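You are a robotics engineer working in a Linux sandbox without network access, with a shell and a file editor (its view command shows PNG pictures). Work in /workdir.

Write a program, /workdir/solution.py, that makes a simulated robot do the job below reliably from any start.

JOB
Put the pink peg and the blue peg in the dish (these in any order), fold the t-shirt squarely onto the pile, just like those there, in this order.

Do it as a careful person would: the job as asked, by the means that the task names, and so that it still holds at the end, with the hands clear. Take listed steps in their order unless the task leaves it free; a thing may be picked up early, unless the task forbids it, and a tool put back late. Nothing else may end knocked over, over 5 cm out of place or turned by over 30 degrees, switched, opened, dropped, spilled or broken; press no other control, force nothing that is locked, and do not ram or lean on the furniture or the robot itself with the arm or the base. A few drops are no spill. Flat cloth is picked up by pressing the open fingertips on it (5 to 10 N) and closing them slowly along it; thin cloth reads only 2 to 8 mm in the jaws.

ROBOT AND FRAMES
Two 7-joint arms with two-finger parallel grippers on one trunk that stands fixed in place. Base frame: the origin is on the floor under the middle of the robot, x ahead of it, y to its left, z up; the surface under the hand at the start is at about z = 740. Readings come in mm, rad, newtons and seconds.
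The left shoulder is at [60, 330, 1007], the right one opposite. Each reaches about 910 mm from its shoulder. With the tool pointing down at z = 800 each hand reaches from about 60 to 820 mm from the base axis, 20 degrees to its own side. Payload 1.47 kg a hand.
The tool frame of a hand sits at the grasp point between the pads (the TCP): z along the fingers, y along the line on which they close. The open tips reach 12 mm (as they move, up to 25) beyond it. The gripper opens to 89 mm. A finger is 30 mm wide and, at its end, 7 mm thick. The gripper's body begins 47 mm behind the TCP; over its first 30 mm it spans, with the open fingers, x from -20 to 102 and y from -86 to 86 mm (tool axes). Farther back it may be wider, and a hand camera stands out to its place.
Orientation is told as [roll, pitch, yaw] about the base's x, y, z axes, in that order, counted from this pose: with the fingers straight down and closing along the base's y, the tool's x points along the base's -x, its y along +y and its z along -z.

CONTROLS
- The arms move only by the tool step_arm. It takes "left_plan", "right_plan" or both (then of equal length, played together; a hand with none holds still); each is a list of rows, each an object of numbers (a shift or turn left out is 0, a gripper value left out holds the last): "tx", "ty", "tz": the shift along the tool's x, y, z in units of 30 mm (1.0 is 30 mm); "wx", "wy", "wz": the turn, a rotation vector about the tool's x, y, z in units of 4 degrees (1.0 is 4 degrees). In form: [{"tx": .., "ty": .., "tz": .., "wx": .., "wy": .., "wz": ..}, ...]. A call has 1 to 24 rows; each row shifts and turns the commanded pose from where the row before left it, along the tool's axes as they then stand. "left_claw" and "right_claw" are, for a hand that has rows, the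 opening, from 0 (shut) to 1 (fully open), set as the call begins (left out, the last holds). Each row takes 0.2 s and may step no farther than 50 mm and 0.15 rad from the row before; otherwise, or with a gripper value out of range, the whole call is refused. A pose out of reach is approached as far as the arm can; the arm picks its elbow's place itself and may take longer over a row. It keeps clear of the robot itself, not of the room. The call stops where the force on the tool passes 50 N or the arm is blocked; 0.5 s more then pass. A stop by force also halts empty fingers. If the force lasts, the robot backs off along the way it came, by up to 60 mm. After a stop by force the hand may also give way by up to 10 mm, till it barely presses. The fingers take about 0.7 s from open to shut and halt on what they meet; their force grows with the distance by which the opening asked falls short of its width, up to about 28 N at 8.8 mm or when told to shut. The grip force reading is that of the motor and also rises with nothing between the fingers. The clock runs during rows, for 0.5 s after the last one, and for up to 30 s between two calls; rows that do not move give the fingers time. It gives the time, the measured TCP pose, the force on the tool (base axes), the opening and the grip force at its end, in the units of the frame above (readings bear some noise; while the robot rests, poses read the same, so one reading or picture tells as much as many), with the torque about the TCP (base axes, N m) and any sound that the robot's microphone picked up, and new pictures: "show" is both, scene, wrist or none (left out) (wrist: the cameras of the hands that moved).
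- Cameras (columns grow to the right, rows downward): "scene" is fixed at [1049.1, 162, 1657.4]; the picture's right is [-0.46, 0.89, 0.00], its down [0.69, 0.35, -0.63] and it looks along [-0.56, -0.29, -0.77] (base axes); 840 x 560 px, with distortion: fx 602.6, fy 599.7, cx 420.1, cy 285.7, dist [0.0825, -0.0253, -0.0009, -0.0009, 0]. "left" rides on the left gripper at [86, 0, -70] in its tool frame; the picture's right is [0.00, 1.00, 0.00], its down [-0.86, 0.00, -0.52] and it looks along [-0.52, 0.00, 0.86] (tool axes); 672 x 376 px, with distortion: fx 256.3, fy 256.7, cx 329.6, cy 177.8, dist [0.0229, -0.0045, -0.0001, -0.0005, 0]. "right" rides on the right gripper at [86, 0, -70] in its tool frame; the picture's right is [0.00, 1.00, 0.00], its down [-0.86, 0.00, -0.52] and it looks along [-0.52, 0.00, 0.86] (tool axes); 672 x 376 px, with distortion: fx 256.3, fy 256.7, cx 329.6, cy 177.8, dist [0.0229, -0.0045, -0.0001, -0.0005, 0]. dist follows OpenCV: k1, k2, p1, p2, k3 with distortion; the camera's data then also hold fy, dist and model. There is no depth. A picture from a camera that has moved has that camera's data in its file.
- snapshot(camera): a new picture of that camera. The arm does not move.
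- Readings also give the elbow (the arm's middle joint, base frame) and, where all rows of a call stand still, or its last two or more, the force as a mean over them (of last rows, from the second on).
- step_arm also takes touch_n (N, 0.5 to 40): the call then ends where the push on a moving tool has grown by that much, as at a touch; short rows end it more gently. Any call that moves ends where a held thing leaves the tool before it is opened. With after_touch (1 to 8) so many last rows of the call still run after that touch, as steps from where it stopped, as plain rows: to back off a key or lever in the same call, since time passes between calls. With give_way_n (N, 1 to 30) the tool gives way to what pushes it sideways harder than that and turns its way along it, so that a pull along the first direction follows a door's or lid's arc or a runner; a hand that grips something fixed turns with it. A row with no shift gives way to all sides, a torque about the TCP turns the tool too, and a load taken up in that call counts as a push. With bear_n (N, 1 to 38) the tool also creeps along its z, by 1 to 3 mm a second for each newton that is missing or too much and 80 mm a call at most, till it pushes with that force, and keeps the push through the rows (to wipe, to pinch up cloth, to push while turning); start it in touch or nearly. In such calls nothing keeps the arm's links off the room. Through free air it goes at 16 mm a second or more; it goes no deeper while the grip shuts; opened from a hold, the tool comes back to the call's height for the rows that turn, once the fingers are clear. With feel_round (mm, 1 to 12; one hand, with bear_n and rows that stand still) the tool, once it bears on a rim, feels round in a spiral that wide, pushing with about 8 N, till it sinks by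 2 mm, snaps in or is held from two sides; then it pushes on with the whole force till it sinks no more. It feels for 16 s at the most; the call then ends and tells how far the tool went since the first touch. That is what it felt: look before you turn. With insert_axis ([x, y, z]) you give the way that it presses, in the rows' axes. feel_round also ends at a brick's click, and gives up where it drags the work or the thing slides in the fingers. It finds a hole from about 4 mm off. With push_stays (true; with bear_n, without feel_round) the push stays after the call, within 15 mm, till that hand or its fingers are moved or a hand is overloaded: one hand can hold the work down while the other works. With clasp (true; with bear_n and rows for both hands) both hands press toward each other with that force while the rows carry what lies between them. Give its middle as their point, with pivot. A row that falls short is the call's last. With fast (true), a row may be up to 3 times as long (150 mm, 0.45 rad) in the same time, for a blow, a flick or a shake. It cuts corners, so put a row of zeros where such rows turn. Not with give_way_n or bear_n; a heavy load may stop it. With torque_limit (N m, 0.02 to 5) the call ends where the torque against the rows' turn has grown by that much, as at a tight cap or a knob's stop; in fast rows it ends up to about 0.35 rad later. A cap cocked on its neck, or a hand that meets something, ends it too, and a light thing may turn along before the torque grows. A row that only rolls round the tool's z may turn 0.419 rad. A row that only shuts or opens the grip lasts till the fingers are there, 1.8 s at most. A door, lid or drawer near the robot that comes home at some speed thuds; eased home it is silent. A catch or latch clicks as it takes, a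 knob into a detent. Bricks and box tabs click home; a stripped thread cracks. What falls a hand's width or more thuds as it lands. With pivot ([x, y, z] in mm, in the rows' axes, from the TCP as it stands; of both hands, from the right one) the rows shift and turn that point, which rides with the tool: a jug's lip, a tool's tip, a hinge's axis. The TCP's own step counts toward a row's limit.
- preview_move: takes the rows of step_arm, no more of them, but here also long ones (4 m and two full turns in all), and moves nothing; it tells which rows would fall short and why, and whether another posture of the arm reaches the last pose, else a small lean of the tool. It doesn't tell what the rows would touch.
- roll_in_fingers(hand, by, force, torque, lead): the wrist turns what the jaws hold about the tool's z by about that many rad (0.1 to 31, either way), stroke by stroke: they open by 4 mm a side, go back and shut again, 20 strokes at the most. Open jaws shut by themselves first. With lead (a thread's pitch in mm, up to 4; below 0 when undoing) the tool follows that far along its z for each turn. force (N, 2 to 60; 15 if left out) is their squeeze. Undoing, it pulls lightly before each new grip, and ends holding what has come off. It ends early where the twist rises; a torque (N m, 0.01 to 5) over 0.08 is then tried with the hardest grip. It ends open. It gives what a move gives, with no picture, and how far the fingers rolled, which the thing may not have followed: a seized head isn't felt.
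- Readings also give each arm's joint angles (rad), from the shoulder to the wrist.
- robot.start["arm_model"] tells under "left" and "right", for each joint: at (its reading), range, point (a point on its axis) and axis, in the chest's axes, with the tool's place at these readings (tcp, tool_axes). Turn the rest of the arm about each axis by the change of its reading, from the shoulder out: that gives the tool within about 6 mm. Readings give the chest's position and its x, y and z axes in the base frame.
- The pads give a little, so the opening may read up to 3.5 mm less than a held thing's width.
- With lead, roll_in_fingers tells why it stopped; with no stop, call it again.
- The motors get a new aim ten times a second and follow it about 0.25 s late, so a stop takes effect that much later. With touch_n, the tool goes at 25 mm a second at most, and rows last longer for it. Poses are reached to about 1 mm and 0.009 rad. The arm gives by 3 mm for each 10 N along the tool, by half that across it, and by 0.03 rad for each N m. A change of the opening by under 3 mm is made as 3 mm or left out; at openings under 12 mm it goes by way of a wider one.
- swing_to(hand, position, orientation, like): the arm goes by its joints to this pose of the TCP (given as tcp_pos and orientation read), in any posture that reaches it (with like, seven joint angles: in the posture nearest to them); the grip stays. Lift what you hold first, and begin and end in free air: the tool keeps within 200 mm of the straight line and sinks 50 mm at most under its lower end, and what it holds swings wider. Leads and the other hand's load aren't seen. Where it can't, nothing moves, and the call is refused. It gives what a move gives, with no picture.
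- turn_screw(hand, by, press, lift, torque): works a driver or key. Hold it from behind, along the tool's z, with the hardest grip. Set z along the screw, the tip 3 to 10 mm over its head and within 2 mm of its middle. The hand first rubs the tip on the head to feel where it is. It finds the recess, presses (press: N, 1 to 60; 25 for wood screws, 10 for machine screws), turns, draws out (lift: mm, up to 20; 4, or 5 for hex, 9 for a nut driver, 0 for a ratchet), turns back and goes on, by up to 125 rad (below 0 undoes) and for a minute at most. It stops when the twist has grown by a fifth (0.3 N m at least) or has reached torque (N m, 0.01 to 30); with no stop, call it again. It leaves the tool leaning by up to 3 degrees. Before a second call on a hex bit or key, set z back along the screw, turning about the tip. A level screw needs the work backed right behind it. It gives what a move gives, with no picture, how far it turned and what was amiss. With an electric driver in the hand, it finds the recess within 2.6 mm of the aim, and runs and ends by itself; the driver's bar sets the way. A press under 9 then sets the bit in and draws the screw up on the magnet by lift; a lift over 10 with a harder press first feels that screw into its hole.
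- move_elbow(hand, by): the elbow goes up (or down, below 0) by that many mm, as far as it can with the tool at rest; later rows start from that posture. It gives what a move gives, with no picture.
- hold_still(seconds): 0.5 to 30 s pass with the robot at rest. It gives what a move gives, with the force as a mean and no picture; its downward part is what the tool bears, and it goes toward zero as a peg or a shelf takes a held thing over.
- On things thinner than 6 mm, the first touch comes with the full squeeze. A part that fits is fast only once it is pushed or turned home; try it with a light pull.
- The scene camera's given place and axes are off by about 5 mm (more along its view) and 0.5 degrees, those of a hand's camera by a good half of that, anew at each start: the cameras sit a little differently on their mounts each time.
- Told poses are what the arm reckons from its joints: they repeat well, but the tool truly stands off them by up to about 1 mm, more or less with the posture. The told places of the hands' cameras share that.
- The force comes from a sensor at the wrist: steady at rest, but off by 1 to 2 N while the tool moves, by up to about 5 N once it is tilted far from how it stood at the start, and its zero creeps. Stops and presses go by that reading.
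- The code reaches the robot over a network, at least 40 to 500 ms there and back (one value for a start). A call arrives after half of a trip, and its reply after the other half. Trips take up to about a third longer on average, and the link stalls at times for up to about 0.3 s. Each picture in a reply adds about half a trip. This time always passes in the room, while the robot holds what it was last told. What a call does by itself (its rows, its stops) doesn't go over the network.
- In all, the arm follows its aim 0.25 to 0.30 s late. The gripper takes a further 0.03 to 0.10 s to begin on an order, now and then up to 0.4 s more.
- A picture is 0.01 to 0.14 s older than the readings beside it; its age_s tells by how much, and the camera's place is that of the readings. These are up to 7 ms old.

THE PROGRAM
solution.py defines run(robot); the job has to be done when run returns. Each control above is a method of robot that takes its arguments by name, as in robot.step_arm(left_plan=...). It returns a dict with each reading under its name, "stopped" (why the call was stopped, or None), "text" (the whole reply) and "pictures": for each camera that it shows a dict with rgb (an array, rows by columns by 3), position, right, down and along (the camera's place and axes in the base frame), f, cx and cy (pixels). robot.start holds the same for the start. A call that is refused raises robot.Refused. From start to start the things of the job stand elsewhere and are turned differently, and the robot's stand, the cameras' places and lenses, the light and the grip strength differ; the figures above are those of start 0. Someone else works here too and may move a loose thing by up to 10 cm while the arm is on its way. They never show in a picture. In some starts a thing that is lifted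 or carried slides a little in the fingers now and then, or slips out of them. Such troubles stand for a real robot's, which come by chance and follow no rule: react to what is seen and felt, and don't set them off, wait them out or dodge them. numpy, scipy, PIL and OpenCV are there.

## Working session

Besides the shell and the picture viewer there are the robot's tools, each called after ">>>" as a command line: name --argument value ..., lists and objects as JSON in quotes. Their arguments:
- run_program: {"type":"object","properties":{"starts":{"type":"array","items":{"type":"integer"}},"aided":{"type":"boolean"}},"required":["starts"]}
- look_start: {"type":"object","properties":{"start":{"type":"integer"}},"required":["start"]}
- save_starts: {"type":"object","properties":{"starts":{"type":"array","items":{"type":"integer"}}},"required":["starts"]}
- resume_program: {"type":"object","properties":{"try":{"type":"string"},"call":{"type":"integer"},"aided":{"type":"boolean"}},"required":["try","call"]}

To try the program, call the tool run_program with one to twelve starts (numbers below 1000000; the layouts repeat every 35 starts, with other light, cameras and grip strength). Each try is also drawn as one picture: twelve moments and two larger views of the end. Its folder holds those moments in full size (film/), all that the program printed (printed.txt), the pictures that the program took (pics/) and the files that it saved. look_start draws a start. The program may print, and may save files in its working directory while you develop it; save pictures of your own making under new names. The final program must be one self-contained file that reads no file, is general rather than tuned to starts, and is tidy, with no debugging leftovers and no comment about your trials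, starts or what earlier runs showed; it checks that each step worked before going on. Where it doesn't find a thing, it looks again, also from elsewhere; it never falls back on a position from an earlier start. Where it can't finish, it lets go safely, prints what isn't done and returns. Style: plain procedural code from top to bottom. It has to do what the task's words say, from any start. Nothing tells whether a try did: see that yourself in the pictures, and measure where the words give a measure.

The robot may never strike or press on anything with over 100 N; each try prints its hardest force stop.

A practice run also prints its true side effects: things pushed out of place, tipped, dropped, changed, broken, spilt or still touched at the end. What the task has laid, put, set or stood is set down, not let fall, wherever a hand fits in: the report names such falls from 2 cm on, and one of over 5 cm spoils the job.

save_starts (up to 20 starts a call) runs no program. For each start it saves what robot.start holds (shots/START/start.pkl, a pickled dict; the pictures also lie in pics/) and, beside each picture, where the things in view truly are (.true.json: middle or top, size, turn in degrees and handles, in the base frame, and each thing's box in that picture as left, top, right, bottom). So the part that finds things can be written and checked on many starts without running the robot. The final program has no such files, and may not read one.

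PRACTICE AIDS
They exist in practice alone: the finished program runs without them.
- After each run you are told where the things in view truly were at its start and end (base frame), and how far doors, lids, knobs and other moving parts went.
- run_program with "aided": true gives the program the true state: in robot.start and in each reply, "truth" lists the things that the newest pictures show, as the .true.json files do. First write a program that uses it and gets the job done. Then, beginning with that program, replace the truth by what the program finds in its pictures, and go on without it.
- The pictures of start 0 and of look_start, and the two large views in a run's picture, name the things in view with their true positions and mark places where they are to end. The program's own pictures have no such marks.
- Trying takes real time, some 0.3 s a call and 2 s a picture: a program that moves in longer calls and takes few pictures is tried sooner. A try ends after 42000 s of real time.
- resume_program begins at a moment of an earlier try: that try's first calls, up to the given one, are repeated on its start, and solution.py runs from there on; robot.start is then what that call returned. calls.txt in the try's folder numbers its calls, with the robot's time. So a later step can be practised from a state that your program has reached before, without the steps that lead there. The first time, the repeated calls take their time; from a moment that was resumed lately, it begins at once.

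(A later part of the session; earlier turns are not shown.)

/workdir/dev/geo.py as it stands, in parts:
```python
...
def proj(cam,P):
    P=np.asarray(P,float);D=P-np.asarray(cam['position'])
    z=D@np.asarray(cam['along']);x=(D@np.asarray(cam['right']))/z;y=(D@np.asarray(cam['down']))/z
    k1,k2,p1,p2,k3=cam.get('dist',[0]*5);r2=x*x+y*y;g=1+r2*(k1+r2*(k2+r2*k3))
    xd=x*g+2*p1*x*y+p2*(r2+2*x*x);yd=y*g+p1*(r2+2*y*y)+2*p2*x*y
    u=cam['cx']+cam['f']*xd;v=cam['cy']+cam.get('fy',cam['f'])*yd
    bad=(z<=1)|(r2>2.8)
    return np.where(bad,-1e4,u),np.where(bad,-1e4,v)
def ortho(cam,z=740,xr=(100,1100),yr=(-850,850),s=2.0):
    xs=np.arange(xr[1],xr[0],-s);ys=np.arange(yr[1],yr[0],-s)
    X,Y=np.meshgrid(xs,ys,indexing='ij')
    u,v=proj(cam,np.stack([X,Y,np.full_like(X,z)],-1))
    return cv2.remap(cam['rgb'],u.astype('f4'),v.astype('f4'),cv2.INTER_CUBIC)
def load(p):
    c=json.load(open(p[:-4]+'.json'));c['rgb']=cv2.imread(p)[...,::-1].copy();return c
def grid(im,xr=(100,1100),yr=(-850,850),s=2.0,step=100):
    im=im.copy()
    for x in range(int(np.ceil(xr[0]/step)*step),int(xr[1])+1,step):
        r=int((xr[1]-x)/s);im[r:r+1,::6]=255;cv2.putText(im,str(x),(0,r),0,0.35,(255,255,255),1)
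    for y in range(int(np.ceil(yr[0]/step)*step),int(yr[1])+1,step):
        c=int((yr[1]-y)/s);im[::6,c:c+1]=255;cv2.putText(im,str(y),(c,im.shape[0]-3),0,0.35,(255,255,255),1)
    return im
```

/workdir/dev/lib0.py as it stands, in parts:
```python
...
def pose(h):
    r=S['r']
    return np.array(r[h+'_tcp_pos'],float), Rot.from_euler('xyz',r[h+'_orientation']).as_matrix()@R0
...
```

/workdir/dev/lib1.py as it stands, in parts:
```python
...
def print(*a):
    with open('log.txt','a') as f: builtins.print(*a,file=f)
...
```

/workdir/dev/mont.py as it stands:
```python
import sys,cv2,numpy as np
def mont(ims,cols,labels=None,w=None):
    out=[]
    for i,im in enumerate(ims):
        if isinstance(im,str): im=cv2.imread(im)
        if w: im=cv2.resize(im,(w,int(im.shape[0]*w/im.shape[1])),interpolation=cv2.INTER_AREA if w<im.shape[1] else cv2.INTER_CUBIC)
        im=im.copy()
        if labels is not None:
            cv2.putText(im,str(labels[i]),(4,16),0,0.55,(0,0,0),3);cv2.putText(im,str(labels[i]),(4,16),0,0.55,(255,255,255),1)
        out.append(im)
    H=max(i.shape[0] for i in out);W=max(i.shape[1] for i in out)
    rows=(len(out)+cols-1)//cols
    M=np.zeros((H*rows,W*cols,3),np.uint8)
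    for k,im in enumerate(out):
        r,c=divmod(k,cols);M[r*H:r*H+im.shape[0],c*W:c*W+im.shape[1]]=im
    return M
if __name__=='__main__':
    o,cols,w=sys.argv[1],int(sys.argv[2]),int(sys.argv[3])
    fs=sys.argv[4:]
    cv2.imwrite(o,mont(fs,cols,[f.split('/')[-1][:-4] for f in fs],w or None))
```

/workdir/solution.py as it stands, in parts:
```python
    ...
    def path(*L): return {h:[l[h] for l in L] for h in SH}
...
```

>>> run_program --starts '[0,35,70,105,140,175,210,245,280,315,350,385]' --aided true

```text
start 0: the program ran to its end; ended at 64 s after 24 calls; force stops 0; side effects: none; picture: runs/006_start0/film.png
truly, at the start (base frame, mm): pink peg middle [292.0, 283.0, 754.0], turned -133.0 degrees; line dish top [521.0, 309.0, 744.0], turned -58.0 degrees; blue peg middle [343.0, 235.0, 754.0], turned -133.0 degrees; red t-shirt middle [714.0, -459.0, 772.0], its own corners (two of the hem, then the upper outer ends) [[643.0, -495.0, 741.0], [706.0, -459.0, 741.0], [799.0, -530.0, 741.0], [633.0, -411.0, 741.0]], the middle of its top edge [800.0, -446.0, 745.0], 21% lying open; dish middle [521.0, 309.0, 760.0], turned -58.0 degrees; wooden mat middle [318.0, 259.0, 743.0], turned -133.0 degrees; folded yellow t-shirt middle [353.0, -369.0, 771.0], turned -82.0 degrees; folded blue t-shirt middle [364.0, -359.0, 750.0], turned -85.0 degrees
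truly, at the end (base frame, mm): pink peg middle [290.0, 285.0, 754.0], turned -138.0 degrees; line dish top [521.0, 309.0, 744.0], turned -58.0 degrees; blue peg middle [311.0, 262.0, 754.0], turned -156.0 degrees; red t-shirt middle [363.0, 52.0, 747.0], its own corners (two of the hem, then the upper outer ends) [[548.0, 209.0, 744.0], [541.0, -113.0, 742.0], [273.0, -176.0, 755.0], [311.0, 227.0, 763.0]], the middle of its top edge [368.0, 27.0, 746.0], 66% lying open; wooden mat middle [318.0, 259.0, 743.0], turned -133.0 degrees; dish middle [521.0, 309.0, 760.0], turned -58.0 degrees

start 35: the program ran to its end; ended at 68 s after 29 calls; force stops 1, the hardest at 50 N; side effects: none; picture: runs/006_start35/film.png
truly, at the start (base frame, mm): pink peg middle [292.0, 283.0, 754.0], turned -133.0 degrees; line dish top [521.0, 309.0, 744.0], turned -58.0 degrees; blue peg middle [343.0, 236.0, 754.0], turned -133.0 degrees; red t-shirt middle [714.0, -459.0, 772.0], its own corners (two of the hem, then the upper outer ends) [[644.0, -495.0, 741.0], [706.0, -458.0, 741.0], [799.0, -529.0, 741.0], [633.0, -411.0, 741.0]], the middle of its top edge [800.0, -446.0, 745.0], 21% lying open; folded yellow t-shirt middle [353.0, -369.0, 771.0], turned -82.0 degrees; folded blue t-shirt middle [364.0, -359.0, 750.0], turned -85.0 degrees; wooden mat middle [318.0, 259.0, 743.0], turned -133.0 degrees; dish middle [521.0, 309.0, 760.0], turned -58.0 degrees
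truly, at the end (base frame, mm): pink peg middle [292.0, 283.0, 754.0], turned -133.0 degrees; line dish top [521.0, 309.0, 744.0], turned -58.0 degrees; blue peg middle [346.0, 234.0, 754.0], turned -135.0 degrees; red t-shirt middle [502.0, 186.0, 758.0], its own corners (two of the hem, then the upper outer ends) [[579.0, 227.0, 766.0], [703.0, 96.0, 751.0], [655.0, 146.0, 741.0], [360.0, 251.0, 774.0]], the middle of its top edge [482.0, 126.0, 742.0], 32% lying open; wooden mat middle [318.0, 259.0, 743.0], turned -133.0 degrees; dish middle [521.0, 309.0, 760.0], turned -58.0 degrees

start 70: the program ran to its end; ended at 60 s after 24 calls; force stops 0; side effects: none; picture: runs/006_start70/film.png
truly, at the start (base frame, mm): pink peg middle [292.0, 283.0, 754.0], turned -133.0 degrees; line dish top [521.0, 309.0, 744.0], turned -58.0 degrees; blue peg middle [343.0, 236.0, 754.0], turned -133.0 degrees; red t-shirt middle [714.0, -459.0, 772.0], its own corners (two of the hem, then the upper outer ends) [[644.0, -495.0, 741.0], [706.0, -458.0, 741.0], [799.0, -529.0, 741.0], [633.0, -411.0, 741.0]], the middle of its top edge [800.0, -446.0, 745.0], 21% lying open; wooden mat middle [318.0, 259.0, 743.0], turned -133.0 degrees; dish middle [521.0, 309.0, 760.0], turned -58.0 degrees; folded yellow t-shirt middle [353.0, -369.0, 771.0], turned -82.0 degrees; folded blue t-shirt middle [364.0, -359.0, 750.0], turned -85.0 degrees
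truly, at the end (base frame, mm): pink peg middle [292.0, 283.0, 754.0], turned -133.0 degrees; line dish top [521.0, 309.0, 744.0], turned -58.0 degrees; blue peg middle [323.0, 251.0, 754.0], turned -154.0 degrees; red t-shirt middle [384.0, 27.0, 747.0], its own corners (two of the hem, then the upper outer ends) [[560.0, 207.0, 751.0], [589.0, -107.0, 742.0], [277.0, -215.0, 756.0], [312.0, 206.0, 759.0]], the middle of its top edge [392.0, 1.0, 746.0], 68% lying open; wooden mat middle [317.0, 259.0, 743.0], turned -133.0 degrees; dish middle [521.0, 309.0, 760.0], turned -58.0 degrees

start 105: the program ran to its end; ended at 70 s after 25 calls; force stops 1, the hardest at 50 N; side effects: none; picture: runs/006_start105/film.png
truly, at the start (base frame, mm): pink peg middle [292.0, 283.0, 754.0], turned -133.0 degrees; line dish top [521.0, 309.0, 744.0], turned -58.0 degrees; blue peg middle [343.0, 236.0, 754.0], turned -133.0 degrees; red t-shirt middle [714.0, -459.0, 772.0], its own corners (two of the hem, then the upper outer ends) [[644.0, -495.0, 741.0], [706.0, -458.0, 741.0], [799.0, -529.0, 741.0], [633.0, -411.0, 741.0]], the middle of its top edge [800.0, -446.0, 745.0], 21% lying open; folded yellow t-shirt middle [353.0, -369.0, 771.0], turned -82.0 degrees; wooden mat middle [318.0, 259.0, 743.0], turned -133.0 degrees; folded blue t-shirt middle [364.0, -359.0, 750.0], turned -85.0 degrees; dish middle [521.0, 309.0, 760.0], turned -58.0 degrees
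truly, at the end (base frame, mm): pink peg middle [292.0, 283.0, 754.0], turned -133.0 degrees; line dish top [521.0, 309.0, 744.0], turned -58.0 degrees; blue peg middle [315.0, 248.0, 754.0], turned -147.0 degrees; red t-shirt middle [382.0, 28.0, 747.0], its own corners (two of the hem, then the upper outer ends) [[567.0, 197.0, 750.0], [551.0, -90.0, 742.0], [293.0, -216.0, 758.0], [317.0, 208.0, 761.0]], the middle of its top edge [389.0, 7.0, 746.0], 66% lying open; wooden mat middle [318.0, 259.0, 743.0], turned -133.0 degrees; dish middle [521.0, 309.0, 760.0], turned -58.0 degrees

start 140: the program ran to its end; ended at 53 s after 24 calls; force stops 0; side effects: none; picture: runs/006_start140/film.png
truly, at the start (base frame, mm): pink peg middle [292.0, 283.0, 754.0], turned -133.0 degrees; line dish top [521.0, 309.0, 744.0], turned -58.0 degrees; blue peg middle [343.0, 236.0, 754.0], turned -133.0 degrees; red t-shirt middle [714.0, -459.0, 772.0], its own corners (two of the hem, then the upper outer ends) [[644.0, -495.0, 741.0], [706.0, -458.0, 741.0], [799.0, -529.0, 741.0], [633.0, -411.0, 741.0]], the middle of its top edge [800.0, -446.0, 745.0], 21% lying open; folded yellow t-shirt middle [353.0, -369.0, 771.0], turned -82.0 degrees; folded blue t-shirt middle [364.0, -359.0, 750.0], turned -85.0 degrees; wooden mat middle [318.0, 259.0, 743.0], turned -133.0 degrees; dish middle [521.0, 309.0, 760.0], turned -58.0 degrees
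truly, at the end (base frame, mm): pink peg middle [291.0, 284.0, 754.0], turned -134.0 degrees; line dish top [521.0, 309.0, 744.0], turned -58.0 degrees; blue peg middle [293.0, 250.0, 754.0], turned -152.0 degrees; red t-shirt middle [365.0, 47.0, 747.0], its own corners (two of the hem, then the upper outer ends) [[560.0, 203.0, 748.0], [547.0, -116.0, 742.0], [251.0, -182.0, 748.0], [307.0, 228.0, 761.0]], the middle of its top edge [371.0, 20.0, 746.0], 67% lying open; wooden mat middle [317.0, 259.0, 743.0], turned -133.0 degrees; dish middle [521.0, 309.0, 760.0], turned -58.0 degrees

start 175: the program ran to its end; ended at 58 s after 26 calls; force stops 0; side effects: none; picture: runs/006_start175/film.png
truly, at the start (base frame, mm): pink peg middle [292.0, 283.0, 754.0], turned -133.0 degrees; line dish top [521.0, 309.0, 744.0], turned -58.0 degrees; blue peg middle [343.0, 236.0, 754.0], turned -133.0 degrees; red t-shirt middle [714.0, -459.0, 772.0], its own corners (two of the hem, then the upper outer ends) [[644.0, -495.0, 741.0], [706.0, -458.0, 741.0], [799.0, -529.0, 741.0], [633.0, -411.0, 741.0]], the middle of its top edge [800.0, -446.0, 745.0], 21% lying open; folded yellow t-shirt middle [353.0, -369.0, 771.0], turned -82.0 degrees; dish middle [521.0, 309.0, 760.0], turned -58.0 degrees; wooden mat middle [318.0, 259.0, 743.0], turned -133.0 degrees; folded blue t-shirt middle [364.0, -359.0, 750.0], turned -85.0 degrees
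truly, at the end (base frame, mm): pink peg middle [292.0, 283.0, 754.0], turned -133.0 degrees; line dish top [521.0, 309.0, 744.0], turned -58.0 degrees; blue peg middle [345.0, 235.0, 754.0], turned -135.0 degrees; red t-shirt middle [348.0, 63.0, 750.0], its own corners (two of the hem, then the upper outer ends) [[510.0, 228.0, 744.0], [517.0, -91.0, 742.0], [288.0, -152.0, 741.0], [306.0, 223.0, 770.0]], the middle of its top edge [371.0, 24.0, 746.0], 57% lying open; wooden mat middle [318.0, 259.0, 743.0], turned -133.0 degrees; dish middle [521.0, 309.0, 760.0], turned -58.0 degrees

start 210: the program ran to its end; ended at 58 s after 22 calls; force stops 0; side effects: none; picture: runs/006_start210/film.png
truly, at the start (base frame, mm): pink peg middle [292.0, 283.0, 754.0], turned -133.0 degrees; line dish top [521.0, 309.0, 744.0], turned -58.0 degrees; blue peg middle [343.0, 236.0, 754.0], turned -133.0 degrees; red t-shirt middle [714.0, -459.0, 772.0], its own corners (two of the hem, then the upper outer ends) [[644.0, -495.0, 741.0], [706.0, -458.0, 741.0], [799.0, -529.0, 741.0], [633.0, -411.0, 741.0]], the middle of its top edge [800.0, -446.0, 745.0], 21% lying open; folded yellow t-shirt middle [353.0, -369.0, 771.0], turned -82.0 degrees; folded blue t-shirt middle [364.0, -359.0, 750.0], turned -85.0 degrees; dish middle [521.0, 309.0, 760.0], turned -58.0 degrees; wooden mat middle [318.0, 259.0, 743.0], turned -133.0 degrees
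truly, at the end (base frame, mm): pink peg middle [292.0, 283.0, 754.0], turned -133.0 degrees; line dish top [521.0, 309.0, 744.0], turned -58.0 degrees; blue peg middle [338.0, 237.0, 754.0], turned -138.0 degrees; red t-shirt middle [389.0, 20.0, 748.0], its own corners (two of the hem, then the upper outer ends) [[559.0, 203.0, 744.0], [585.0, -119.0, 742.0], [321.0, -219.0, 742.0], [328.0, 202.0, 760.0]], the middle of its top edge [408.0, -1.0, 746.0], 65% lying open; wooden mat middle [317.0, 259.0, 743.0], turned -133.0 degrees; dish middle [521.0, 309.0, 760.0], turned -58.0 degrees

start 245: the program ran to its end; ended at 60 s after 25 calls; force stops 0; side effects: none; picture: runs/006_start245/film.png
truly, at the start (base frame, mm): pink peg middle [292.0, 283.0, 754.0], turned -133.0 degrees; line dish top [521.0, 309.0, 744.0], turned -58.0 degrees; blue peg middle [343.0, 236.0, 754.0], turned -133.0 degrees; red t-shirt middle [714.0, -459.0, 772.0], its own corners (two of the hem, then the upper outer ends) [[644.0, -495.0, 741.0], [706.0, -458.0, 741.0], [799.0, -529.0, 741.0], [633.0, -411.0, 741.0]], the middle of its top edge [800.0, -446.0, 745.0], 21% lying open; wooden mat middle [318.0, 259.0, 743.0], turned -133.0 degrees; dish middle [521.0, 309.0, 760.0], turned -58.0 degrees; folded yellow t-shirt middle [353.0, -369.0, 771.0], turned -82.0 degrees; folded blue t-shirt middle [364.0, -359.0, 750.0], turned -85.0 degrees
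truly, at the end (base frame, mm): pink peg middle [292.0, 283.0, 754.0], turned -133.0 degrees; line dish top [521.0, 309.0, 744.0], turned -58.0 degrees; blue peg middle [323.0, 254.0, 754.0], turned -159.0 degrees; red t-shirt middle [368.0, 25.0, 747.0], its own corners (two of the hem, then the upper outer ends) [[551.0, 189.0, 742.0], [560.0, -126.0, 743.0], [277.0, -218.0, 745.0], [317.0, 216.0, 756.0]], the middle of its top edge [383.0, 7.0, 746.0], 67% lying open; wooden mat middle [318.0, 259.0, 743.0], turned -133.0 degrees; dish middle [521.0, 309.0, 760.0], turned -58.0 degrees

start 280: the program ran to its end; ended at 57 s after 25 calls; force stops 0; side effects: none; picture: runs/006_start280/film.png
truly, at the start (base frame, mm): pink peg middle [292.0, 283.0, 754.0], turned -133.0 degrees; line dish top [521.0, 309.0, 744.0], turned -58.0 degrees; blue peg middle [343.0, 235.0, 754.0], turned -133.0 degrees; red t-shirt middle [714.0, -459.0, 772.0], its own corners (two of the hem, then the upper outer ends) [[643.0, -495.0, 741.0], [706.0, -459.0, 741.0], [799.0, -530.0, 741.0], [633.0, -411.0, 741.0]], the middle of its top edge [800.0, -446.0, 745.0], 21% lying open; dish middle [521.0, 309.0, 760.0], turned -58.0 degrees; wooden mat middle [318.0, 259.0, 743.0], turned -133.0 degrees; folded yellow t-shirt middle [353.0, -369.0, 771.0], turned -82.0 degrees; folded blue t-shirt middle [364.0, -359.0, 750.0], turned -85.0 degrees
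truly, at the end (base frame, mm): pink peg middle [292.0, 283.0, 754.0], turned -133.0 degrees; line dish top [521.0, 309.0, 744.0], turned -58.0 degrees; blue peg middle [321.0, 246.0, 754.0], turned -149.0 degrees; red t-shirt middle [363.0, 41.0, 748.0], its own corners (two of the hem, then the upper outer ends) [[555.0, 187.0, 742.0], [538.0, -127.0, 742.0], [268.0, -188.0, 750.0], [310.0, 225.0, 765.0]], the middle of its top edge [370.0, 20.0, 746.0], 65% lying open; wooden mat middle [318.0, 259.0, 743.0], turned -133.0 degrees; dish middle [521.0, 309.0, 760.0], turned -58.0 degrees

start 315: the program ran to its end; ended at 72 s after 25 calls; force stops 0; side effects: none; picture: runs/006_start315/film.png
truly, at the start (base frame, mm): pink peg middle [292.0, 283.0, 754.0], turned -133.0 degrees; line dish top [521.0, 309.0, 744.0], turned -58.0 degrees; blue peg middle [343.0, 236.0, 754.0], turned -133.0 degrees; red t-shirt middle [714.0, -459.0, 772.0], its own corners (two of the hem, then the upper outer ends) [[644.0, -495.0, 741.0], [706.0, -458.0, 741.0], [799.0, -529.0, 741.0], [633.0, -411.0, 741.0]], the middle of its top edge [800.0, -446.0, 745.0], 21% lying open; folded yellow t-shirt middle [353.0, -369.0, 771.0], turned -82.0 degrees; folded blue t-shirt middle [364.0, -359.0, 750.0], turned -85.0 degrees; wooden mat middle [318.0, 259.0, 743.0], turned -133.0 degrees; dish middle [521.0, 309.0, 760.0], turned -58.0 degrees
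truly, at the end (base frame, mm): pink peg middle [290.0, 284.0, 754.0], turned -135.0 degrees; line dish top [521.0, 309.0, 744.0], turned -58.0 degrees; blue peg middle [293.0, 251.0, 754.0], turned -151.0 degrees; red t-shirt middle [361.0, 57.0, 749.0], its own corners (two of the hem, then the upper outer ends) [[562.0, 187.0, 742.0], [513.0, -132.0, 742.0], [292.0, -136.0, 741.0], [320.0, 228.0, 759.0]], the middle of its top edge [374.0, 38.0, 746.0], 62% lying open; wooden mat middle [317.0, 259.0, 743.0], turned -133.0 degrees; dish middle [521.0, 309.0, 760.0], turned -58.0 degrees

start 350: the program ran to its end; ended at 55 s after 22 calls; force stops 0; side effects: line peg is still touched; picture: runs/006_start350/film.png
truly, at the start (base frame, mm): pink peg middle [292.0, 283.0, 754.0], turned -133.0 degrees; line dish top [521.0, 309.0, 744.0], turned -58.0 degrees; blue peg middle [343.0, 236.0, 754.0], turned -133.0 degrees; red t-shirt middle [714.0, -459.0, 772.0], its own corners (two of the hem, then the upper outer ends) [[644.0, -495.0, 741.0], [706.0, -458.0, 741.0], [799.0, -529.0, 741.0], [633.0, -411.0, 741.0]], the middle of its top edge [800.0, -446.0, 745.0], 21% lying open; folded yellow t-shirt middle [353.0, -369.0, 771.0], turned -82.0 degrees; folded blue t-shirt middle [364.0, -359.0, 750.0], turned -85.0 degrees; wooden mat middle [318.0, 259.0, 743.0], turned -133.0 degrees; dish middle [521.0, 309.0, 760.0], turned -58.0 degrees
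truly, at the end (base frame, mm): pink peg middle [292.0, 288.0, 754.0], turned -133.0 degrees; line dish top [521.0, 309.0, 744.0], turned -58.0 degrees; blue peg middle [200.0, 198.0, 748.0], turned -25.0 degrees; red t-shirt middle [376.0, 17.0, 747.0], its own corners (two of the hem, then the upper outer ends) [[543.0, 196.0, 745.0], [577.0, -119.0, 747.0], [314.0, -220.0, 741.0], [296.0, 191.0, 758.0]], the middle of its top edge [393.0, 2.0, 746.0], 66% lying open; wooden mat middle [318.0, 264.0, 743.0], turned -133.0 degrees; dish middle [521.0, 309.0, 760.0], turned -58.0 degrees

start 385: the program ran to its end; ended at 64 s after 25 calls; force stops 0; side effects: none; picture: runs/006_start385/film.png
truly, at the start (base frame, mm): pink peg middle [292.0, 283.0, 754.0], turned -133.0 degrees; line dish top [521.0, 309.0, 744.0], turned -58.0 degrees; blue peg middle [343.0, 236.0, 754.0], turned -133.0 degrees; red t-shirt middle [714.0, -459.0, 772.0], its own corners (two of the hem, then the upper outer ends) [[644.0, -495.0, 741.0], [706.0, -458.0, 741.0], [799.0, -529.0, 741.0], [633.0, -411.0, 741.0]], the middle of its top edge [800.0, -446.0, 745.0], 21% lying open; folded yellow t-shirt middle [353.0, -369.0, 771.0], turned -82.0 degrees; folded blue t-shirt middle [364.0, -359.0, 750.0], turned -85.0 degrees; wooden mat middle [318.0, 259.0, 743.0], turned -133.0 degrees; dish middle [521.0, 309.0, 760.0], turned -58.0 degrees
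truly, at the end (base frame, mm): pink peg middle [291.0, 283.0, 754.0], turned -133.0 degrees; line dish top [521.0, 309.0, 744.0], turned -58.0 degrees; blue peg middle [332.0, 240.0, 754.0], turned -141.0 degrees; red t-shirt middle [376.0, 19.0, 747.0], its own corners (two of the hem, then the upper outer ends) [[550.0, 189.0, 752.0], [571.0, -126.0, 742.0], [306.0, -217.0, 741.0], [298.0, 195.0, 769.0]], the middle of its top edge [393.0, -1.0, 746.0], 66% lying open; wooden mat middle [316.0, 259.0, 743.0], turned -133.0 degrees; dish middle [521.0, 309.0, 760.0], turned -58.0 degrees
```

```bash
cd /workdir; cat runs/006_start35/log.txt | cut -c1-200
```

```text
#1 step_arm t=5.5 real=11 l [394.7, 325.6, 1014.7] F[0.3, 0.0, 0.0] w88.9 r [531.5, -345.3, 971.7] F[-0.3, 0.5, 0.1] w88.9 
#2 step_arm t=7.3 real=5 l [400.3, 380.5, 1001.9] F[-0.1, 0.1, 0.0] w88.9 r [560.3, -380.9, 949.8] F[-0.3, 0.1, 0.2] w88.9 
#3 step_arm t=9.2 real=11 r [628.1, -405.8, 777.3] F[0.3, 0.5, 0.8] w44.0 
#4 step_arm t=10.6 real=33 r [628.4, -404.8, 769.4] F[-0.1, 0.1, 2.0] w44.0 stopped in row 4 (right hand): the force on the tool changed by as much as was asked; the 
#5 step_arm t=11.4 real=22 r [628.3, -405.4, 768.7] F[0.0, 0.4, 5.1] w44.4 
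#6 step_arm t=13.4 real=64 r [629.5, -405.7, 769.8] F[-0.5, -0.1, 7.3] w4.4 
#7 step_arm t=17.2 real=132 r [530.0, 141.4, 772.5] F[0.1, -0.6, 1.6] w4.0 
#8 step_arm t=20.5 real=48 r [469.7, -79.3, 1078.9] F[-0.5, 0.7, -0.2] w53.7 
    {'own_corners': [[488, -109, 742], [550, -96, 742], [632, -187, 745], [529, 135, 741]], 'neck': [673, -34, 742], 'top_z': 809} 0.36
#9 step_arm t=24.5 real=16 l [529.7, 134.6, 777.2] F[-0.3, -0.3, -0.1] w44.4 r [633.0, -189.7, 778.6] F[0.3, -0.3, 0.2] w44.4 
#10 step_arm t=25.8 real=38 l [528.6, 135.2, 768.9] F[0.4, -0.4, 1.8] w44.4 stopped in row 4 (left hand): the force on the tool changed by as much as was asked; the c
#11 step_arm t=27.5 real=44 r [632.6, -188.2, 765.2] F[-0.3, 0.6, 1.0] w44.9 stopped in row 5 (right hand): the force on the tool changed by as much as was asked; the 
#12 step_arm t=28.3 real=23 l [528.8, 135.2, 768.5] F[0.0, 0.1, 2.7] w44.4 r [632.7, -188.2, 764.9] F[-0.6, 0.6, 3.2] w44.9 
#13 step_arm t=34.0 real=247 l [529.4, 134.3, 769.2] F[-1.5, 0.1, 5.4] w6.8 r [633.0, -188.1, 766.2] F[-1.1, -0.2, 4.8] w4.4 
    {'own_corners': [[488, -109, 742], [550, -96, 742], [633, -180, 749], [531, 138, 743]], 'neck': [674, -32, 742], 'top_z': 810} 0.34
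#14 step_arm t=37.3 real=128 l [598.2, 189.8, 1220.1] F[0.5, 0.1, -0.6] w6.4 r [600.0, -208.3, 1218.6] F[-0.2, 0.4, -0.3] w4.4 
    {'own_corners': [[622, 204, 923], [594, -91, 884], [609, -200, 1205], [615, 193, 1200]], 'neck': [634, 15, 1085], 'top_z': 1218} 0.16
#15 step_arm t=38.3 real=31 l [600.2, 197.5, 1219.7] F[0.2, -0.2, -0.4] w6.4 r [599.8, -217.9, 1219.8] F[0.1, 0.5, -0.3] w4.4 
#16 step_arm t=39.1 real=23 l [600.3, 206.0, 1219.5] F[0.2, -0.4, -0.8] w6.4 r [600.4, -225.3, 1220.2] F[-0.2, 0.9, -0.3] w4.4 
#17 step_arm t=40.0 real=27 l [599.4, 213.4, 1219.7] F[0.8, -1.1, -0.9] w6.4 r [599.5, -234.3, 1220.4] F[-0.1, 1.7, -0.2] w4.4 
#18 step_arm t=40.8 real=22 l [600.2, 220.8, 1221.2] F[0.3, -3.6, -0.9] w6.4 r [600.3, -241.4, 1220.0] F[0.0, 3.2, -0.1] w4.4 
#19 step_arm t=41.9 real=29 l [600.0, 232.3, 1218.8] F[0.5, 0.4, -0.5] w6.4 r [600.0, -251.1, 1219.2] F[-0.1, 0.0, -0.2] w0.0 stopped in row 1 (right hand): the held thing left the tool; the commanded
#20 step_arm t=42.7 real=23 l [599.8, 238.0, 1219.7] F[0.5, 0.4, -0.6] w5.9 r [599.6, -258.5, 1220.0] F[-0.1, 0.5, 0.1] w0.0 
#21 step_arm t=43.6 real=26 l [600.1, 246.2, 1220.7] F[0.5, 0.1, -1.2] w5.9 r [600.1, -265.9, 1219.9] F[0.1, 0.8, 0.1] w0.0 
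#22 step_arm t=44.4 real=23 l [600.3, 253.9, 1219.4] F[0.4, 0.1, -0.7] w5.9 r [600.1, -273.7, 1219.6] F[-0.1, 0.2, 0.1] w0.0 
#23 snapshot t=44.4 real=4 
    {'own_corners': [[577, 307, 934], [642, 164, 783], [530, 198, 805], [617, 257, 1199]], 'neck': [621, 164, 1012], 'top_z': 1213} 0.12
half 264
#24 step_arm t=49.8 real=132 l [540.3, 249.6, 1219.7] F[0.3, 0.2, -0.9] w6.4 r [541.3, -269.2, 1219.7] F[-0.1, 0.6, -0.3] w0.0 
    {'own_corners': [[557, 290, 929], [610, 185, 782], [502, 208, 800], [557, 252, 1200]], 'neck': [558, 168, 1009], 'top_z': 1214} 0.12
#25 step_arm t=54.9 real=108 l [337.0, 251.6, 796.9] F[-0.5, -0.4, 0.7] w5.9 r [348.0, -268.8, 803.9] F[-1.0, -0.3, 3.9] w0.0 stopped in row 22 (right hand): the force on the tool passed its limit at 
    {'own_corners': [[579, 227, 766], [703, 96, 751], [655, 146, 741], [344, 253, 769]], 'neck': [482, 126, 742], 'top_z': 798} 0.32
#26 step_arm t=60.0 real=36 l [350.8, 328.9, 1152.0] F[0.1, 0.3, -0.2] w88.4 r [429.1, -62.9, 1202.4] F[0.0, 0.1, 0.7] w88.9 
    {'own_corners': [[579, 227, 766], [703, 96, 751], [655, 146, 741], [360, 251, 774]], 'neck': [482, 126, 742], 'top_z': 802} 0.32
#27 step_arm t=62.2 real=5 r [330.9, -29.3, 1199.4] F[-0.2, -0.1, 0.1] w88.9 
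    {'own_corners': [[579, 227, 766], [703, 96, 751], [655, 146, 741], [360, 251, 774]], 'neck': [482, 126, 742], 'top_z': 802} 0.32
#28 hold_still t=64.9 real=5 
#29 hold_still t=67.5 real=4 
```

```bash
cd /workdir; ls runs/006_start0/pics | grep png | tr '\n' ' '; python3 -c "
import sys,glob;sys.path.insert(0,'dev')
from mont import *
from geo import *
xr=(150,750);yr=(-340,360);s=1.5
ims=[]
for v in range(12):
    f=sorted(glob.glob(f'runs/006_start{v*35}/pics/*right.png'))[-1]
    ims.append(grid(ortho(load(f),744,xr,yr,s),xr,yr,s,100)[...,::-1].copy())
cv2.imwrite('viz/a.jpg',mont(ims,4,list(range(12))))
"; grep -h half runs/006*/log.txt | tr '\n' ' '
```

```text
000_left.png 000_right.png 000_scene.png 011_right.png 011_scene.png 017_left.png 017_right.png 017_scene.png 018_left.png 018_right.png 018_scene.png 023_scene.png 024_scene.png 025_left.png 025_right.png 025_scene.png 026_right.png 026_scene.png half 232 half 232 half 232 half 232 half 216 half 232 half 232 half 232 half 264 half 216 half 224 half 224 
```

View /workdir/viz/a.jpg

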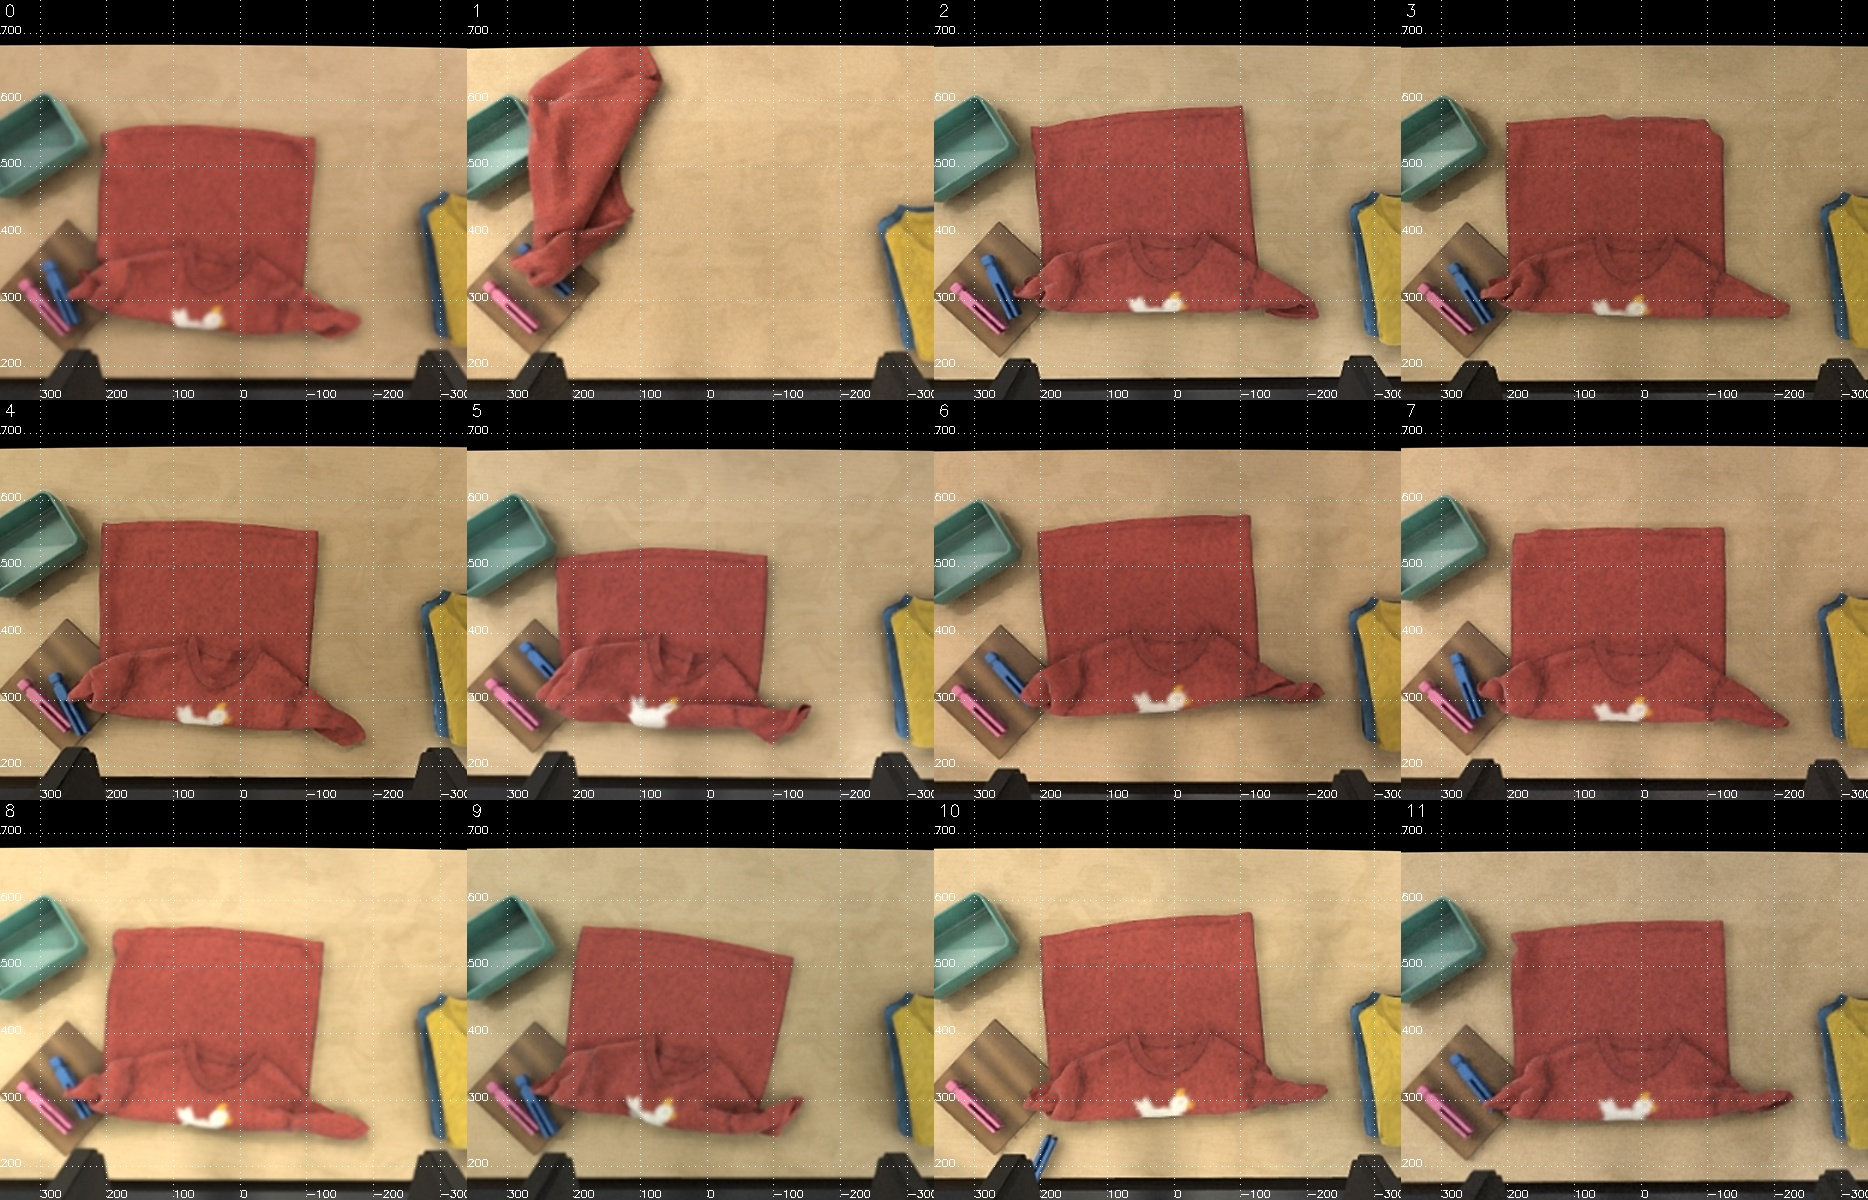

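```bash
cd /workdir
cat > dev/col.py <<'EOF'
import sys;sys.path.insert(0,'/workdir/dev')
from geo import *
import pickle
def things(i):
    T={}
    for c in ['left','right','scene']:
        for t in json.load(open(f'/workdir/shots/{i}/pics/000_{c}.true.json'))['things']: T[t['name']]=t
    return T
if __name__=='__main__':
    D={}
    for i in range(40):
        T=things(i);d=pickle.load(open(f'shots/{i}/start.pkl','rb'))
        for cn,cam in d['pictures'].items():
            im=np.log(cv2.GaussianBlur(cam['rgb'].astype('f4'),(0,0),0.8)+6)
            def at(P):
                u,v=proj(cam,np.array(P,float))
                if not(3<u<im.shape[1]-3 and 3<v<(im.shape[0]-3 if cn=='scene' else 215)): return None
                c=im[int(v+.5),int(u+.5)];return np.array([c[0]-c[1],c[2]-c[1],c[1]])
            y=T['folded yellow t-shirt']['centre']
            ref=[at([x,y[1]+dy,740]) for x in (300,400,500,600,700) for dy in (200,300,400)];ref=[r for r in ref if r is not None]
            if len(ref)<3: continue
            ref=np.median(ref,0);D.setdefault('ref',[]).append(ref)
            pts={'yellow':[y[0],y[1],782],'red':np.add(T['red t-shirt']['centre'],[0,0,50]),'dish':T['line dish']['top']}
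            for k in('pink peg','blue peg'):
                if k in T:
                    a=np.radians(T[k]['yaw']);pts[k]=np.add(T[k]['centre'],[30*np.cos(a),30*np.sin(a),3])
            if 'wooden mat' in T: pts['mat']=T['wooden mat']['centre']
            for k,P in pts.items():
                c=at(P)
                if c is not None: D.setdefault(k,[]).append(c-ref)
    for k,v in D.items():
        print(k,len(v),np.round(np.percentile(v,[3,15,50,85,97],axis=0).T,2).tolist())
EOF
python3 dev/col.py
```

```text
ref 119 [[0.08, 0.12, 0.15, 0.18, 0.22], [-0.33, -0.32, -0.28, -0.24, -0.21], [4.89, 5.02, 5.14, 5.23, 5.31]]
yellow 81 [[0.01, 0.02, 0.02, 0.03, 0.05], [-0.61, -0.58, -0.55, -0.46, -0.42], [-0.19, -0.12, -0.07, -0.02, 0.02]]
red 40 [[0.51, 0.53, 0.56, 0.59, 0.63], [0.09, 0.13, 0.15, 0.17, 0.18], [-1.14, -0.98, -0.87, -0.76, -0.69]]
dish 105 [[-0.56, -0.54, -0.46, -0.35, -0.31], [0.13, 0.16, 0.18, 0.2, 0.22], [-0.3, -0.23, -0.13, -0.01, 0.06]]
pink peg 78 [[0.2, 0.33, 0.42, 0.56, 0.71], [0.09, 0.4, 0.48, 0.55, 0.6], [-1.45, -1.05, -0.74, -0.35, -0.23]]
blue peg 81 [[-0.8, -0.65, -0.51, -0.34, 0.01], [0.15, 0.53, 0.62, 0.74, 0.8], [-1.49, -1.09, -0.78, -0.46, -0.31]]
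mat 85 [[0.01, 0.07, 0.1, 0.12, 0.14], [-0.09, -0.06, -0.02, 0.03, 0.26], [-0.85, -0.54, -0.42, -0.34, -0.25]]
```

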